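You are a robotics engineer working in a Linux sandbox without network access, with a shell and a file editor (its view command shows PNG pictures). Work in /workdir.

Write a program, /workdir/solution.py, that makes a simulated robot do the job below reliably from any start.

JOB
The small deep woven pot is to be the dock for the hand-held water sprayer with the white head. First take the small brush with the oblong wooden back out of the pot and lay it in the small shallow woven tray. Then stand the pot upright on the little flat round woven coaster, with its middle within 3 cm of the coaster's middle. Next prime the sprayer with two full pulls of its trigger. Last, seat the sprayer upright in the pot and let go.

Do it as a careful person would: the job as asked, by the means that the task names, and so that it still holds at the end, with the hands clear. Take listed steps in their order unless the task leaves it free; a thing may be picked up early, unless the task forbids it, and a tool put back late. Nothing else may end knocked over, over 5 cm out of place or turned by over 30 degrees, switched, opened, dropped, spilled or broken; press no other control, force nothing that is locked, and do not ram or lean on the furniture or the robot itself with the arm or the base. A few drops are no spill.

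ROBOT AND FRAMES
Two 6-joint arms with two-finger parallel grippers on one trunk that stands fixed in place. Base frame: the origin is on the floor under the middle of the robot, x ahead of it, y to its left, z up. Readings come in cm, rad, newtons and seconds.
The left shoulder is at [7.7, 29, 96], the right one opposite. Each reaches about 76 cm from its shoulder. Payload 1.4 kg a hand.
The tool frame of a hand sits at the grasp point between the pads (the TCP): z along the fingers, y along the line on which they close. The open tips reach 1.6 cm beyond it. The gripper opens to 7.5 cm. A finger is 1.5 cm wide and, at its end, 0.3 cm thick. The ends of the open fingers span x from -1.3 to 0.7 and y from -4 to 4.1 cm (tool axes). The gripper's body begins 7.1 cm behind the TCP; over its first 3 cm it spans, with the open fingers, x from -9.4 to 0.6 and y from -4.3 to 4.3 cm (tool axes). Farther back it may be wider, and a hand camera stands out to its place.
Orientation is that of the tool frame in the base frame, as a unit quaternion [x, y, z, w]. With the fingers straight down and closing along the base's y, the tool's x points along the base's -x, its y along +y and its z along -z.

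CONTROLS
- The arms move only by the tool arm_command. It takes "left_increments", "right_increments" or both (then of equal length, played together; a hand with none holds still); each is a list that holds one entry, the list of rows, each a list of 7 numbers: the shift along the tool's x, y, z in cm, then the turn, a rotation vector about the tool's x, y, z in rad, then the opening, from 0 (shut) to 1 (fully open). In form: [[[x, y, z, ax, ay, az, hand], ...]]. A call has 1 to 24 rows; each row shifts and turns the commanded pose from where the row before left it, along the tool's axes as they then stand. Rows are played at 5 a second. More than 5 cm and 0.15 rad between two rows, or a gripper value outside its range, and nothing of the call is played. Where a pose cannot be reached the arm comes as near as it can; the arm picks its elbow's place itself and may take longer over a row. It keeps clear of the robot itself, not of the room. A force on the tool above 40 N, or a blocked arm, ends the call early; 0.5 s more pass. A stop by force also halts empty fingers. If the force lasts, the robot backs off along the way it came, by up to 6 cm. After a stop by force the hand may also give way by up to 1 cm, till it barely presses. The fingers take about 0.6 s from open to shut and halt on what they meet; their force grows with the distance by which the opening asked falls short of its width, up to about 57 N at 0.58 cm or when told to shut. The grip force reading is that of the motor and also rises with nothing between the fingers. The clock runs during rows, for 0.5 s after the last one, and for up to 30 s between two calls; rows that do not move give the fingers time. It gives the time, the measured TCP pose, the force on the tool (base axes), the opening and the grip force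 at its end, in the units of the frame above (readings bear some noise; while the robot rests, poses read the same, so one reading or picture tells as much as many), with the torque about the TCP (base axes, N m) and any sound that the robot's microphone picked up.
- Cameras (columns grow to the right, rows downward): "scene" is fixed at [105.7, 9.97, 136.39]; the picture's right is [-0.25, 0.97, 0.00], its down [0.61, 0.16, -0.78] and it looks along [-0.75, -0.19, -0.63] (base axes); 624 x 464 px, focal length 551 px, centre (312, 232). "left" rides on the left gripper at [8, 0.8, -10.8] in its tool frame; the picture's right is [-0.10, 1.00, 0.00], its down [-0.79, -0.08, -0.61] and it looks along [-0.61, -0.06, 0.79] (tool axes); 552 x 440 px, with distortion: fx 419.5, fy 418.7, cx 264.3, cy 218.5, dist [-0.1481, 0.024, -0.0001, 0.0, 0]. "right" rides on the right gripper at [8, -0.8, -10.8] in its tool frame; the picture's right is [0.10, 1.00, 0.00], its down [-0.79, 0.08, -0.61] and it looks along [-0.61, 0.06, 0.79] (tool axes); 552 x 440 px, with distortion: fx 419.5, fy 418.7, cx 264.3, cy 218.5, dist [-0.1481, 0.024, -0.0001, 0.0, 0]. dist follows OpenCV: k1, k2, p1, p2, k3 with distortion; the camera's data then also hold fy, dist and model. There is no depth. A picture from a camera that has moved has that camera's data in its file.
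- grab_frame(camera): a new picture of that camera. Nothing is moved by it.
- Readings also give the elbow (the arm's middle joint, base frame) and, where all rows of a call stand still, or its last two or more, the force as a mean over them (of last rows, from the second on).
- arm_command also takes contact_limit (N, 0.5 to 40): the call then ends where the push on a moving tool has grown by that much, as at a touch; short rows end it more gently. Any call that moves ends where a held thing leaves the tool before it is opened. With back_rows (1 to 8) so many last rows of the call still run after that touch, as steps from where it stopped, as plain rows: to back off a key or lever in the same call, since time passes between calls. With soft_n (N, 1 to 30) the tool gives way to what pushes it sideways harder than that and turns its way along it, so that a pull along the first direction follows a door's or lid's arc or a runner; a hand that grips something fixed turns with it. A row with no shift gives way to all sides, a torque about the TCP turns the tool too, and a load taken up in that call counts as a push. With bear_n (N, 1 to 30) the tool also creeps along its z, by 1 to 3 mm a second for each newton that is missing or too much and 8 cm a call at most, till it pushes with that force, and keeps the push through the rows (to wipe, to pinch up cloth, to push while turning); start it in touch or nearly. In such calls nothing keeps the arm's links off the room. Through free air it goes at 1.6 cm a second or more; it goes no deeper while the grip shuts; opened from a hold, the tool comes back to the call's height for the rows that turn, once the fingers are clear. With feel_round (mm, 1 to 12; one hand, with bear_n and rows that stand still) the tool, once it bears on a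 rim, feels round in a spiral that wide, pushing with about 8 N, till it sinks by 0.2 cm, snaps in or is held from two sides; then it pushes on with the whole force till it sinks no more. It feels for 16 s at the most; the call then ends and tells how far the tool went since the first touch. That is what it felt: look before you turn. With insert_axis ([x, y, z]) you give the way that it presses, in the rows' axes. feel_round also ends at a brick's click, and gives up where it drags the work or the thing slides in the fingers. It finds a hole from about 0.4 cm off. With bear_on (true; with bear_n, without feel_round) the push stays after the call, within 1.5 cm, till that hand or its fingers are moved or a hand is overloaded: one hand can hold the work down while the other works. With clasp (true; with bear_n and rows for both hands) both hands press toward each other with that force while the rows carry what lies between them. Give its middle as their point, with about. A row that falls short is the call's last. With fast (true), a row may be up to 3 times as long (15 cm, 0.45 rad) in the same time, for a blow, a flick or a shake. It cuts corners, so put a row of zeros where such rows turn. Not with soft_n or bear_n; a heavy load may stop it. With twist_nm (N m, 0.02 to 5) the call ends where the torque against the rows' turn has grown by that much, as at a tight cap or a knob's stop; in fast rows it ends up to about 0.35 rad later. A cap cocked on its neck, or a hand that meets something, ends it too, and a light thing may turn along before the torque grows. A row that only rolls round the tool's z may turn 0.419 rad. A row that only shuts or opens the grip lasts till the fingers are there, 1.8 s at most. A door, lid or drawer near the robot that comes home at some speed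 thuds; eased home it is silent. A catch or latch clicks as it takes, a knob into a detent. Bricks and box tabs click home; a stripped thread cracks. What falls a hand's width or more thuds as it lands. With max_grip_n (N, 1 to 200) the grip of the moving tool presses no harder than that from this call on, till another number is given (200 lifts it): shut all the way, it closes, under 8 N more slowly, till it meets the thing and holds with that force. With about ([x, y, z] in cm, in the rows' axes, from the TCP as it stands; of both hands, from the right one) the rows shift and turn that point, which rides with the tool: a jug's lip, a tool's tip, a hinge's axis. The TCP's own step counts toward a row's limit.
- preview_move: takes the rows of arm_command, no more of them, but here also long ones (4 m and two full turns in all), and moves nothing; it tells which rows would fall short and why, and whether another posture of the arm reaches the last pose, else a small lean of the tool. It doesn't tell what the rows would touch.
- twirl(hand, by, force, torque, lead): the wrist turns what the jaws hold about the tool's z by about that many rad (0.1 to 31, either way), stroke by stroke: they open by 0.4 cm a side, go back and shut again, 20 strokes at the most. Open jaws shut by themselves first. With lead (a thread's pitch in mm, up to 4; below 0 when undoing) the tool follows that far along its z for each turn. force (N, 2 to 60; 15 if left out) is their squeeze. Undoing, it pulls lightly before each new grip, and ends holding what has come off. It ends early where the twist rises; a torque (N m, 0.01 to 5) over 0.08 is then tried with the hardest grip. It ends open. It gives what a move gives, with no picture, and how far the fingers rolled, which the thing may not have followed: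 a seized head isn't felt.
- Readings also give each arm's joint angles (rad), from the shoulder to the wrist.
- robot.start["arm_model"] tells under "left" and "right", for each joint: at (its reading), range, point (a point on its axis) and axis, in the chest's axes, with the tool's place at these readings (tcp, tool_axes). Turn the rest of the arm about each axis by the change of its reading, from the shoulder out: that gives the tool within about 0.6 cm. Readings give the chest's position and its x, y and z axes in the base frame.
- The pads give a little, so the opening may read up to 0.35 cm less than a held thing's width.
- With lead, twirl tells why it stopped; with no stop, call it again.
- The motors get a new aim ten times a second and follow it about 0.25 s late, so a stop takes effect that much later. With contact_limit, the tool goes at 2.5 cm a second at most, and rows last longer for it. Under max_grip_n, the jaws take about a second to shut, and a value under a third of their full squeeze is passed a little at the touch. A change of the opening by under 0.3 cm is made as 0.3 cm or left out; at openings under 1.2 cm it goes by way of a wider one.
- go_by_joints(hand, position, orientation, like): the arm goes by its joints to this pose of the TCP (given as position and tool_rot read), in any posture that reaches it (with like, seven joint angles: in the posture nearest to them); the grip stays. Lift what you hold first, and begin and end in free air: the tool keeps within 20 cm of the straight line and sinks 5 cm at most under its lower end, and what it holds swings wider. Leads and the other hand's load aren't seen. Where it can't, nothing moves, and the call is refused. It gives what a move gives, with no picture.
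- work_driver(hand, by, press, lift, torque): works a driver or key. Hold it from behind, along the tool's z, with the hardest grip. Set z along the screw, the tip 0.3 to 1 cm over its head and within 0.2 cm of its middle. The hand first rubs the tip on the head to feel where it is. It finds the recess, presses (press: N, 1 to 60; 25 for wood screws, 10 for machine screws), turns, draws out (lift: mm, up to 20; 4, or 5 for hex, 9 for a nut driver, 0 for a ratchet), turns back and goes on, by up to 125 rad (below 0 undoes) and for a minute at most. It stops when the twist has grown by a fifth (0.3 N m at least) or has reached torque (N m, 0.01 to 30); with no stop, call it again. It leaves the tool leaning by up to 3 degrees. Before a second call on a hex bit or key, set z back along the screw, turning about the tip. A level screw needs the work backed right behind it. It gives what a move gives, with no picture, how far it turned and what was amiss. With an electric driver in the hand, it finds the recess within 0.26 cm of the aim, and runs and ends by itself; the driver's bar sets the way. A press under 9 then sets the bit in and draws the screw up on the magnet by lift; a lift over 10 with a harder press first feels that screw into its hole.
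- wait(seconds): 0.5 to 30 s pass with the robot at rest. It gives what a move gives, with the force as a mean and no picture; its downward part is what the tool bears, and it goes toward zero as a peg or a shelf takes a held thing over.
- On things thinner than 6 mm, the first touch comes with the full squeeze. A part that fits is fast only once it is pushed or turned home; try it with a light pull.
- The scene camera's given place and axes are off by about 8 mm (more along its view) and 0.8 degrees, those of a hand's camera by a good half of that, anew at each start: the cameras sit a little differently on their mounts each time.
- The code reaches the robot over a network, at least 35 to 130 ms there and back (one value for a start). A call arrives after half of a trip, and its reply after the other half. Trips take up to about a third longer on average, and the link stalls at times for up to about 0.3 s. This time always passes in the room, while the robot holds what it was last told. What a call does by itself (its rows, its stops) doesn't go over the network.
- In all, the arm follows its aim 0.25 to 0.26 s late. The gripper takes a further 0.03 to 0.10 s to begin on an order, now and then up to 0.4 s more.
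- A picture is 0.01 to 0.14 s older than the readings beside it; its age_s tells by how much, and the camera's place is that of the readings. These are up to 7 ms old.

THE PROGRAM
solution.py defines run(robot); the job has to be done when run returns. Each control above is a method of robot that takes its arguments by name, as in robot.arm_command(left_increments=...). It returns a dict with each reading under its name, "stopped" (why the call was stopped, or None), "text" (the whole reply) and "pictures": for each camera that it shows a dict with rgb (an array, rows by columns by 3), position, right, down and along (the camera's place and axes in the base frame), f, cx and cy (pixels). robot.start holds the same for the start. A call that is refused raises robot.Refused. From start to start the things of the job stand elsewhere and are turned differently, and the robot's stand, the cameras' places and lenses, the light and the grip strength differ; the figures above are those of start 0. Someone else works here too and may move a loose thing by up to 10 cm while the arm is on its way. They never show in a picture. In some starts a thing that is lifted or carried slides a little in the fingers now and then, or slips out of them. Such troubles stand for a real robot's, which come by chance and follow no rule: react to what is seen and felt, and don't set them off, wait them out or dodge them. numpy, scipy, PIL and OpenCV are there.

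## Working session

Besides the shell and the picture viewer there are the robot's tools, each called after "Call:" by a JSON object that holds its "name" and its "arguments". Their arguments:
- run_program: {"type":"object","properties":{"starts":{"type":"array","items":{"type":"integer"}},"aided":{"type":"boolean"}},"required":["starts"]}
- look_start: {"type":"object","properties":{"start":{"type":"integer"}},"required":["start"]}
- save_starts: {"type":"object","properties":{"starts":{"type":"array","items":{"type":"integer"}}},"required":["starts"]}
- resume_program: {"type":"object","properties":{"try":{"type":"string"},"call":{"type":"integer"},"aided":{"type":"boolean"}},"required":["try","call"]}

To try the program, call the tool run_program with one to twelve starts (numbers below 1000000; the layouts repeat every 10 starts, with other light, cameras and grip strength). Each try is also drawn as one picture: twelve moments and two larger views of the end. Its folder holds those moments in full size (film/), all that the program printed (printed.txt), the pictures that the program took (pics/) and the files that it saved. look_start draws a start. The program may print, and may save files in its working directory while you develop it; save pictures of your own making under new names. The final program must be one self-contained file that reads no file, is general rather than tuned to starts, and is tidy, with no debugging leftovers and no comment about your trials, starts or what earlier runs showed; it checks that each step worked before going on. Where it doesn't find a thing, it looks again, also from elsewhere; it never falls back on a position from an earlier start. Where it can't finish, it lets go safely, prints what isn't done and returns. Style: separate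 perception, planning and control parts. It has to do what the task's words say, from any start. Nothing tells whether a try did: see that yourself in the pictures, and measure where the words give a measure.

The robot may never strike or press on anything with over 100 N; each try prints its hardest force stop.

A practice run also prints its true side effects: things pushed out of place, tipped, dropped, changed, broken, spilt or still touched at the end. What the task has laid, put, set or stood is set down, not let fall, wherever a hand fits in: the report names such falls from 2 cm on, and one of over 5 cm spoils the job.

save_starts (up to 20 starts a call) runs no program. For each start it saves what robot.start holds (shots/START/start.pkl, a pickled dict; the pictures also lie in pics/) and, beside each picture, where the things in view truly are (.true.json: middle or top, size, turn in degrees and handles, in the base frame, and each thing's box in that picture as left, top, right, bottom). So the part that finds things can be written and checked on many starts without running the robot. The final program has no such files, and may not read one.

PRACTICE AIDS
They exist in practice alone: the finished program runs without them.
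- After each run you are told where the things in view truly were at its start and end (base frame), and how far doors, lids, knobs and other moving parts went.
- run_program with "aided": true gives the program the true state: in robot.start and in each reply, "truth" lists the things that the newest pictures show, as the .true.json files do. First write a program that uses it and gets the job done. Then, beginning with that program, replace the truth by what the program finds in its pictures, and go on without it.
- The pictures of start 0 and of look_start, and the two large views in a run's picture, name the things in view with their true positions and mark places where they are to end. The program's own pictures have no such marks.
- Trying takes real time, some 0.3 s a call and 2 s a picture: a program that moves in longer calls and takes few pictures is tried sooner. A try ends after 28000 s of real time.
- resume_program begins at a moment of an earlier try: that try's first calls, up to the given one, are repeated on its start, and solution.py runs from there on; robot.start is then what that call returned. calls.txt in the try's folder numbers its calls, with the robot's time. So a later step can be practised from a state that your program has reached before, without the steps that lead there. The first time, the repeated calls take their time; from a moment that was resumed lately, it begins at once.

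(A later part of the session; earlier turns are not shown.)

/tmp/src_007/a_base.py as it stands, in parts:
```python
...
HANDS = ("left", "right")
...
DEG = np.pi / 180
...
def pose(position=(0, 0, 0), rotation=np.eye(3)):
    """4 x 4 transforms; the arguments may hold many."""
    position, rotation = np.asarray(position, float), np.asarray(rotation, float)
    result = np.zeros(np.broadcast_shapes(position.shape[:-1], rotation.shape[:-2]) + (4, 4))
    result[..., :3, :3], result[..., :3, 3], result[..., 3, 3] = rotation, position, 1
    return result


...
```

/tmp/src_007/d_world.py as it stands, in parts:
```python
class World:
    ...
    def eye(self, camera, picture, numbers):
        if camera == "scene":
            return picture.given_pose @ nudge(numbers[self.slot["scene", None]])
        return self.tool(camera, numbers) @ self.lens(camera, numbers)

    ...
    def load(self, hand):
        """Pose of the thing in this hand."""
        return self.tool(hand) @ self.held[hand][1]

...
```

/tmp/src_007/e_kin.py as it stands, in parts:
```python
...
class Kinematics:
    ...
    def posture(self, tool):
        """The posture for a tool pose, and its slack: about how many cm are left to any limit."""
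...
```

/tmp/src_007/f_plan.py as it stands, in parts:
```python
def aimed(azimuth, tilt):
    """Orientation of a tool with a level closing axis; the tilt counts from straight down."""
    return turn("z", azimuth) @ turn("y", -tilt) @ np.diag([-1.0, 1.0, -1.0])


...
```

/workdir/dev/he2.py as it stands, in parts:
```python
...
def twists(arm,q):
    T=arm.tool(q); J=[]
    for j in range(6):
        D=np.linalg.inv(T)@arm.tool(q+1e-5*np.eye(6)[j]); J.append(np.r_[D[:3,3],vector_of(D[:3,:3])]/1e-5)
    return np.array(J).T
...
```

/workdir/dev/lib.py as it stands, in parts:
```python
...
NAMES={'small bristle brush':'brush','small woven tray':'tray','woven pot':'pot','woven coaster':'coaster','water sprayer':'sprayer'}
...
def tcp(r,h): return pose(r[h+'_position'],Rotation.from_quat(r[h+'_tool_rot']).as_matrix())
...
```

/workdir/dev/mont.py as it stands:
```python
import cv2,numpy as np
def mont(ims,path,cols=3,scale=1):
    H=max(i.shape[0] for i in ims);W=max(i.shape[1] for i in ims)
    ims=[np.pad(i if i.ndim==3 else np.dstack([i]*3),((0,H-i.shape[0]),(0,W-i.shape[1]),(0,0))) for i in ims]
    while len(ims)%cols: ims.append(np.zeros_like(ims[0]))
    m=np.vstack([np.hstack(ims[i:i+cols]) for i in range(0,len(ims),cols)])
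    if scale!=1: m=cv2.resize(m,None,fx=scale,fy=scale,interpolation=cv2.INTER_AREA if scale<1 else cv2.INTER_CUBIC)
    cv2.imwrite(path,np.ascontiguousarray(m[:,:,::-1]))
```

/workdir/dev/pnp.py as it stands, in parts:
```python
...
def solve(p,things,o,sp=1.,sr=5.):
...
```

View /workdir/view/a.png

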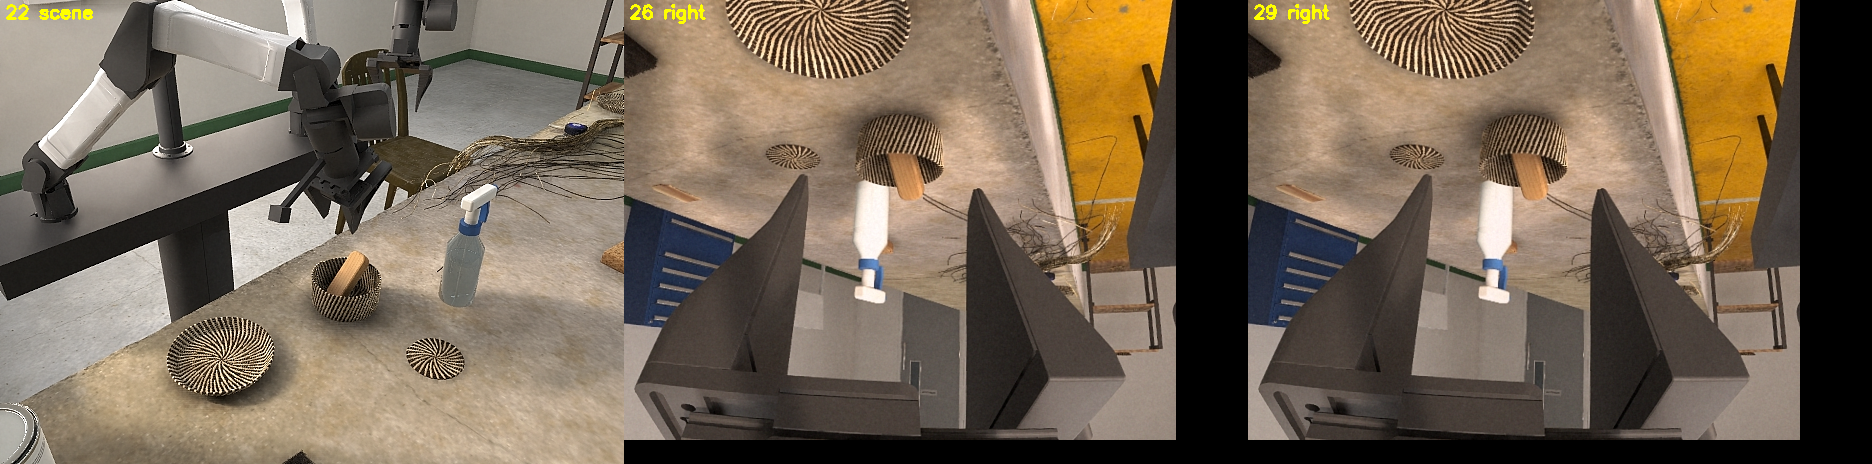

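```bash
cd /workdir/dev; cat > hz.py <<'E'
"""hazards from the truth of aided runs: hz.py GLOB"""
from lib import *
for d in sorted(glob.glob(f'/workdir/runs/{sys.argv[1]}*')):
    L=pickle.load(open(d+'/log.pkl','rb')); last={}; rel={}; print(os.path.basename(d))
    for i,(n,k,r) in enumerate(L):
        if 'refused' in r: print('  ',i,'refused',r['refused'][:100]); continue
        if r.get('stopped'): print('  ',i,r['stopped'][:90])
        for t in r.get('truth') or []:
            if t['name'] not in NAMES or 'centre' not in t: continue
            nm=NAMES[t['name']]; c=np.array(t['centre'],float)
            dist={h:np.linalg.norm(tcp(r,h)[:3,3]-c) for h in HANDS}; h=min(dist,key=dist.get)
            held=dist[h]<11 and r[h+'_finger_force']>20 and r[h+'_opening']<4.3
            if held:
                x=(np.linalg.inv(tcp(r,h))@[*c,1])[:3]
                if nm in rel and (np.linalg.norm(x-rel[nm][0])>.55 or abs(t.get('tilt',0)-rel[nm][1])>5): print('  ',i,nm,'in hand shift',np.round(x-rel[nm][0],1),'tilt',rel[nm][1],'->',t.get('tilt'),'o',r[h+'_opening'],'foot',t['foot_top_z'][0])
                rel[nm]=(x,t.get('tilt',0))
            elif nm in last and (np.linalg.norm(c-last[nm][0])>1 or abs(t.get('tilt',0)-last[nm][1])>8):
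                print('  ',i,nm,'was held' if nm in rel else '','moved',np.round(c-last[nm][0],1),'since',last[nm][2],'tilt',t.get('tilt'),'yaw',last[nm][3],t['yaw'],'hand %.0f'%dist[h])
            if not held: rel.pop(nm,None)
            last[nm]=(c,t.get('tilt',0),i,t['yaw'])
E
python hz.py 007 2>&1 | tail -90
```

```text
007_start0
Traceback (most recent call last):
  File "/workdir/dev/hz.py", line 11, in <module>
    dist={h:np.linalg.norm(tcp(r,h)[:3,3]-c) for h in HANDS}; h=min(dist,key=dist.get)
                           ~~~^^^^^
  File "/workdir/dev/lib.py", line 19, in tcp
    def tcp(r,h): return pose(r[h+'_position'],Rotation.from_quat(r[h+'_tool_rot']).as_matrix())
                              ~^^^^^^^^^^^^^^^
KeyError: 'left_position'
```

```bash
cd /workdir/dev; sed -i "s/        if r.get('stopped'): print/        if 'left_position' not in r: continue\n        if r.get('stopped'): print/" hz.py; python hz.py 007 2>&1 | tail -90
```

```text
   15 pot in hand shift [ 0.3 -0.3  1. ] tilt 0 -> 0 o 3.52 foot 72.0
   16 pot in hand shift [0.5 0.5 0.6] tilt 0 -> 0 o 3.52 foot 72.0
   17 pot in hand shift [1.9 0.8 5.9] tilt 0 -> 0 o 3.52 foot 72.0
   18 pot in hand shift [-5.7  1.5  1.9] tilt 0 -> 0 o 3.52 foot 72.0
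   21 brush in hand shift [-0.1  0.2  0.5] tilt 2 -> 1 o 3.52 foot 76.0
   21 tray in hand shift [-3.8  2.8  0.7] tilt 0 -> 0 o 3.52 foot 72.0
   24 tray in hand shift [-1.2 -0.1 -2.8] tilt 0 -> 0 o 3.52 foot 72.0
   25 tray in hand shift [-0.2 -0.1 -0.7] tilt 0 -> 0 o 3.52 foot 72.0
   51 pot in hand shift [ 1.4  0.3 -0.2] tilt 4 -> 4 o 0.8 foot 72.4
   51 coaster in hand shift [ 2.6  1.8 -5.1] tilt 0 -> 0 o 0.8 foot 72.0
   54 pot in hand shift [-1.1 -0.2 -0. ] tilt 4 -> 4 o 0.8 foot 72.7
   54 coaster in hand shift [-0.7  0.1 -0.3] tilt 0 -> 0 o 0.8 foot 72.0
   55 coaster in hand shift [-0.4 -0.3 -0.3] tilt 0 -> 0 o 0.8 foot 72.0
   98 sprayer  moved [0.8 1.4 0.4] since 95 tilt 12 yaw -86.0 -86.0 hand 9
   100 sprayer was held moved [-1.7 -1.7 -0.4] since 99 tilt 3 yaw -84.0 -87.0 hand 9
   114 sprayer  moved [0.8 1.5 0.4] since 111 tilt 13 yaw -87.0 -86.0 hand 9
   117 sprayer was held moved [-1.8 -2.2 -0.5] since 116 tilt 1 yaw -72.0 -72.0 hand 8
   118 sprayer  moved [-2.5 -4.3  0.4] since 117 tilt 31 yaw -72.0 -66.0 hand 8
   120 pot  moved [ 0.8 -0.9  0. ] since 118 tilt 0 yaw -103.0 -90.0 hand 31
   120 sprayer  moved [  2.8 -17.7  -0.4] since 118 tilt 0 yaw -66.0 -83.0 hand 18
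   137 sprayer  moved [0.8 1.7 0.4] since 134 tilt 14 yaw -83.0 -83.0 hand 8
   139 sprayer was held moved [-1.3 -1.5 -0.3] since 138 tilt 5 yaw -81.0 -84.0 hand 8
   153 sprayer  moved [0.9 1.7 0.4] since 150 tilt 14 yaw -83.0 -83.0 hand 8
   154 pot  moved [ 5.6  3.4 -0.1] since 153 tilt 3 yaw -90.0 -123.0 hand 23
   154 sprayer  moved [ 3.3  7.7 -3.9] since 153 tilt 80 yaw -83.0 -58.0 hand 16
   155 pot  moved [ 3.1 -1.3 -0.2] since 154 tilt 0 yaw -123.0 -122.0 hand 24
   155 sprayer  moved [ 3.5 -1.7 -0.8] since 154 tilt 90 yaw -58.0 -35.0 hand 16
007_start4
   17 pot in hand shift [ 0.4 -0.1  1.4] tilt 0 -> 0 o 3.53 foot 72.0
   18 pot in hand shift [ 1.7 -0.3  6.5] tilt 0 -> 0 o 3.53 foot 72.0
   19 pot in hand shift [-6.1 -0.7  1.5] tilt 0 -> 0 o 3.53 foot 72.0
   22 tray in hand shift [-4.3  0.4 -0.6] tilt 0 -> 0 o 3.53 foot 72.0
   25 tray in hand shift [0.8 0.5 0.8] tilt 0 -> 0 o 3.53 foot 72.0
   26 tray in hand shift [-0.6  0.1 -2.4] tilt 0 -> 0 o 3.53 foot 72.0
   27 tray in hand shift [-0.6 -0.3 -1.1] tilt 0 -> 0 o 3.53 foot 72.0
   28 tray in hand shift [-0.4 -0.1 -0.7] tilt 0 -> 0 o 3.53 foot 72.0
   53 coaster in hand shift [ 1.1  1.5 -1.5] tilt 0 -> 0 o 0.53 foot 72.0
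   56 coaster in hand shift [-0.8 -0.2 -0.4] tilt 0 -> 0 o 0.53 foot 72.0
007_start5
007_start6
   16 pot in hand shift [0.2 0.1 0.7] tilt 0 -> 0 o 3.58 foot 72.0
   17 pot in hand shift [0.6 0.8 1.1] tilt 0 -> 0 o 3.58 foot 72.0
   18 pot in hand shift [1.7 1.3 5.6] tilt 0 -> 0 o 3.58 foot 72.0
   19 pot in hand shift [-5.8  2.2  1.8] tilt 0 -> 0 o 3.58 foot 72.0
   22 tray in hand shift [-3.7  4.   1.5] tilt 0 -> 0 o 3.58 foot 72.0
   25 tray in hand shift [-1.2 -0.  -2.5] tilt 0 -> 0 o 3.58 foot 72.0
   26 tray in hand shift [-0.7 -0.3 -1.1] tilt 0 -> 0 o 3.58 foot 72.0
   53 sprayer in hand shift [ 1.8  2.3 -3.4] tilt 0 -> 0 o 0.67 foot 72.0
   54 pot in hand shift [ 0.6  0.3 -0.1] tilt 5 -> 5 o 0.67 foot 72.5
   54 sprayer in hand shift [ 0.3  1.7 -1.9] tilt 0 -> 0 o 0.67 foot 72.0
   58 sprayer in hand shift [-0.6 -0.  -0.3] tilt 0 -> 0 o 0.67 foot 72.0
   60 coaster in hand shift [ 0.5  0.2 -0.3] tilt 0 -> 0 o 0.67 foot 72.0
007_start7
007_start8
   18 pot in hand shift [ 0.7 -0.3  1.3] tilt 0 -> 0 o 3.54 foot 72.0
   19 stopped in row 5 (right hand): the held thing left the tool; the commanded pose is now the
   19 brush in hand shift [ 0.9 -0.   6.1] tilt 1 -> 44 o 0.0 foot 72.0
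   19 pot in hand shift [2.9 0.1 6. ] tilt 0 -> 0 o 0.0 foot 72.0
   55 brush  moved [ 0.4 -1.7 -2.4] since 52 tilt 0 yaw -93.0 -87.0 hand 8
   77 pot in hand shift [-0.2 -0.5  0.3] tilt 0 -> 0 o 3.54 foot 72.0
   78 pot in hand shift [0.5 0.3 0.6] tilt 0 -> 0 o 3.54 foot 72.0
   79 pot in hand shift [0.6 0.5 0.8] tilt 0 -> 0 o 3.54 foot 72.0
   80 pot in hand shift [ 1.8 -0.1  5.8] tilt 0 -> 0 o 3.54 foot 72.0
   81 pot in hand shift [-6.4  0.1  2.3] tilt 0 -> 0 o 3.54 foot 72.0
   85 tray in hand shift [-1.9  1.1  0.8] tilt 0 -> 0 o 3.52 foot 72.0
   88 tray in hand shift [-0.8 -0.1 -2.4] tilt 0 -> 0 o 3.52 foot 72.0
   89 tray in hand shift [-0.9 -0.4 -1.1] tilt 0 -> 0 o 3.52 foot 72.0
   90 tray in hand shift [-0.2  0.  -0.6] tilt 0 -> 0 o 3.52 foot 72.0
   122 coaster in hand shift [ 2.4 -2.3 -1.4] tilt 0 -> 0 o 0.44 foot 72.0
   125 coaster in hand shift [-1.5 -0.2 -0.7] tilt 0 -> 0 o 0.44 foot 72.0
   175 sprayer  moved [0.9 1.7 0.4] since 170 tilt 13 yaw -85.0 -84.0 hand 8
   179 sprayer was held moved [-1.2  0.8  0. ] since 178 tilt 15 yaw -82.0 -84.0 hand 8
   180 sprayer  moved [-1.  -1.9 -0.5] since 179 tilt 0 yaw -84.0 -85.0 hand 11
   206 sprayer  moved [1.  1.7 0.5] since 201 tilt 14 yaw -85.0 -85.0 hand 8
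   208 sprayer  moved [ 1.1  2.3 -0.2] since 207 tilt 32 yaw -85.0 -81.0 hand 8
   209 sprayer  moved [ 8.5  2.2 -4.9] since 208 tilt 90 yaw -81.0 -31.0 hand 17
007_start9
   17 pot in hand shift [ 0.2 -0.   0.6] tilt 0 -> 0 o 3.52 foot 72.0
   18 pot in hand shift [0.7 0.4 1. ] tilt 0 -> 0 o 3.52 foot 72.0
   19 brush in hand shift [-0.2  0.2  0.4] tilt 0 -> 6 o 3.52 foot 80.0
   19 pot in hand shift [1.9 0.1 6.2] tilt 0 -> 0 o 3.52 foot 72.0
   20 pot in hand shift [-6.6  1.2  2.1] tilt 0 -> 0 o 3.52 foot 72.0
   25 tray in hand shift [-1.7  1.7  0.7] tilt 0 -> 0 o 3.52 foot 72.0
   28 tray in hand shift [-0.5  0.4  0.2] tilt 0 -> 0 o 3.52 foot 72.0
   29 tray in hand shift [-0.4  0.1 -2.3] tilt 0 -> 0 o 3.52 foot 72.0
   30 tray in hand shift [-0.9 -0.4 -1.2] tilt 0 -> 0 o 3.52 foot 72.0
   56 coaster in hand shift [ 3.6  1.6 -3.4] tilt 0 -> 0 o 0.44 foot 72.0
   57 coaster in hand shift [ 1.3  0.8 -1.6] tilt 0 -> 0 o 0.44 foot 72.0
   60 coaster in hand shift [-0.9  0.2 -0.6] tilt 0 -> 0 o 0.44 foot 72.0
   61 coaster in hand shift [-0.4 -0.  -0.6] tilt 0 -> 0 o 0.44 foot 72.0
```

```bash
cd /workdir/dev; cat > he4.py <<'E'
exec(open('he2.py').read().split("for f in sorted")[0])
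P=[]
for f in sorted(glob.glob('/tmp/he_*.pkl')):
    M,arms=pickle.load(open(f,'rb'))
    for h in HANDS:
        ms=[m for m in M if m['hand']==h and m['i']<130]
        if len(ms)<14: continue
        Hs=[np.c_[twists(arms[h],m['q']),np.eye(6)] for m in ms]; sd=np.array([5*DEG]*6+[.15]*3+[.3*DEG]*3); w=np.ones(len(ms))
        for it in range(6):
            A=np.diag(sd**-2.)+sum(k*H.T@m['A']@H for k,H,m in zip(w,Hs,ms)); p=np.linalg.solve(A,sum(k*H.T@m['b'] for k,H,m in zip(w,Hs,ms)))
            chi=np.array([(lambda d:d@m['A']@d)(H@p-np.linalg.solve(m['A']+np.diag(np.array([5,5,5,.3,.3,.3])**-2.),m['b'])) for H,m in zip(Hs,ms)]); w=1/(1+chi/10)
        P.append((arms[h],p))
for r in (20,28,36,44):
  for z in (80,92,104):
    for t in (0,30):
        E=[]
        for a,p in P:
            q=a.posture(pose((a.base[0]+r,a.base[1],z),aimed(0,t*DEG)))[0]; E.append(twists(a,q)@p[:6]+p[6:])
        E=np.array(E)[:,:3]; print(r,z,t,E.mean(0),E.std(0),end=' | ')
    print()
E
python he4.py 2>&1 | tail -20; python - <<'E'
import pickle
L=pickle.load(open('/workdir/runs/007_start9/log.pkl','rb'))
print([k for k in L[86][2] if k not in L[85][2]], L[86][2].get('heard'), L[75][2].keys())
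E
cat t2.py t8.py
```

```text
20 80 0 [ 0.04  0.01 -0.28] [0.33 0.36 0.19] | 20 80 30 [ 0.05  0.01 -0.26] [0.35 0.36 0.13] | 
20 92 0 [ 0.03  0.01 -0.38] [0.39 0.36 0.47] | 20 92 30 [ 0.03  0.01 -0.39] [0.33 0.36 0.41] | 
20 104 0 [ 0.02  0.01 -0.38] [0.54 0.36 0.47] | 20 104 30 [ 0.03  0.01 -0.36] [0.41 0.36 0.44] | 
28 80 0 [ 0.07 -0.07 -0.18] [0.36 0.39 0.09] | 28 80 30 [ 0.11 -0.07 -0.13] [0.37 0.39 0.32] | 
28 92 0 [ 0.04 -0.07 -0.26] [0.41 0.39 0.28] | 28 92 30 [ 0.05 -0.07 -0.24] [0.34 0.39 0.14] | 
28 104 0 [ 0.03 -0.07 -0.25] [0.57 0.39 0.27] | 28 104 30 [ 0.04 -0.07 -0.24] [0.39 0.39 0.25] | 
36 80 0 [ 0.12 -0.15 -0.09] [0.44 0.46 0.12] | 36 80 30 [ 0.18 -0.15 -0.04] [0.41 0.46 0.42] | 
36 92 0 [ 0.08 -0.15 -0.14] [0.5  0.46 0.14] | 36 92 30 [ 0.1  -0.15 -0.12] [0.37 0.46 0.12] | 
36 104 0 [ 0.1  -0.15 -0.1 ] [0.74 0.46 0.1 ] | 36 104 30 [ 0.09 -0.15 -0.13] [0.45 0.46 0.11] | 
44 80 0 [ 0.22 -0.23  0.  ] [0.64 0.54 0.2 ] | 44 80 30 [ 0.26 -0.23  0.01] [0.5  0.54 0.45] | 
44 92 0 [ 0.2  -0.23 -0.  ] [0.8  0.54 0.19] | 44 92 30 [ 0.19 -0.23 -0.03] [0.47 0.54 0.23] | 
44 104 0 [ 0.2  -0.19 -0.  ] [0.95 0.5  0.23] | 44 104 30 [ 0.18 -0.23 -0.02] [0.59 0.54 0.17] | 
['left_mean force', 'right_mean force', 'heard'] click dict_keys(['stopped', 'text', 'taken', 'truth', 'pictures'])
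from lib import *
rng=range(int(sys.argv[1]),int(sys.argv[2])); E={n:[] for n in SHAPES}
for s in rng:
    d=shot(s); T=shot_truth(s); w=World(d); pic=Picture(d['pictures']['scene']); t0=time.time(); o=f'{s:3d}';bad=0;es={}
    for n in ('sprayer','tray','pot','coaster','brush'):
        if n=='brush': w.expect('brush',w.place('pot'))
        ok=w.see('scene',pic,n,n!='brush'); m=LAST.get('match')
        e=(w.place(n)-T[n])[:2,3]; ye=wrapped(yaw_of(w.place(n))-yaw_of(T[n]),YAW_PERIOD.get(n,1e-9))/DEG
        o+=f" | {n[:3]} {'' if ok else 'XXX'}{m and m.of_whole or 0:.2f}/{m and m.of_view or 0:.2f} {e[0]:4.1f} {e[1]:4.1f}"+(f' {ye:3.0f}' if n in YAW_PERIOD else '')
        bad|=(not ok) or abs(ye)>6 or m.of_view<.7
        es[n]=np.r_[e,ye]
    for n in es: E[n].append(es[n]-np.r_[es['pot'][:2],0])
    if bad: print(o,f'{time.time()-t0:.1f}s')
for n in E: print(n,np.median(E[n],0),np.std(E[n],0))
from lib import *
for s in range(10):
    d=shot(s); T=shot_truth(s); w=World(d); P=Planner(w); o=f'{s}'; t0=time.time()
    for n in T: w.expect(n,T[n])
    def desc(g,pl): t=pl@g.tool; return f"az{np.arctan2(-t[0,1],t[1,1])/DEG:4.0f} t{np.arccos(-t[2,2])/DEG:3.0f}"
    for n,b in (('brush','tray'),('pot','coaster'),('prime',0),('sprayer','pot')):
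        if n=='prime':
            c,h,g=P.priming(w.place('sprayer')); o+=f' | prime {c:.1f} {h} {desc(g,w.place("sprayer"))}'; continue
        c,h,g=P.transfer(n,b)
        if h is None: o+=f' | {n} NONE'; w.expect(n,w.place(b)); continue
        c2,goal=P.best_goal(h,n,g,b,yaw_of(w.place(n)))
        o+=f' | {n[:3]} {c:.1f} {h[0]} {desc(g,w.place(n))} side{g.tool[:3,3]@g.tool[:3,1]:.0f} > {desc(g,goal)} off{gap(goal,w.place(b)):.1f}'
        w.expect(n,goal)
    print(o,f'{time.time()-t0:.1f}s')
```

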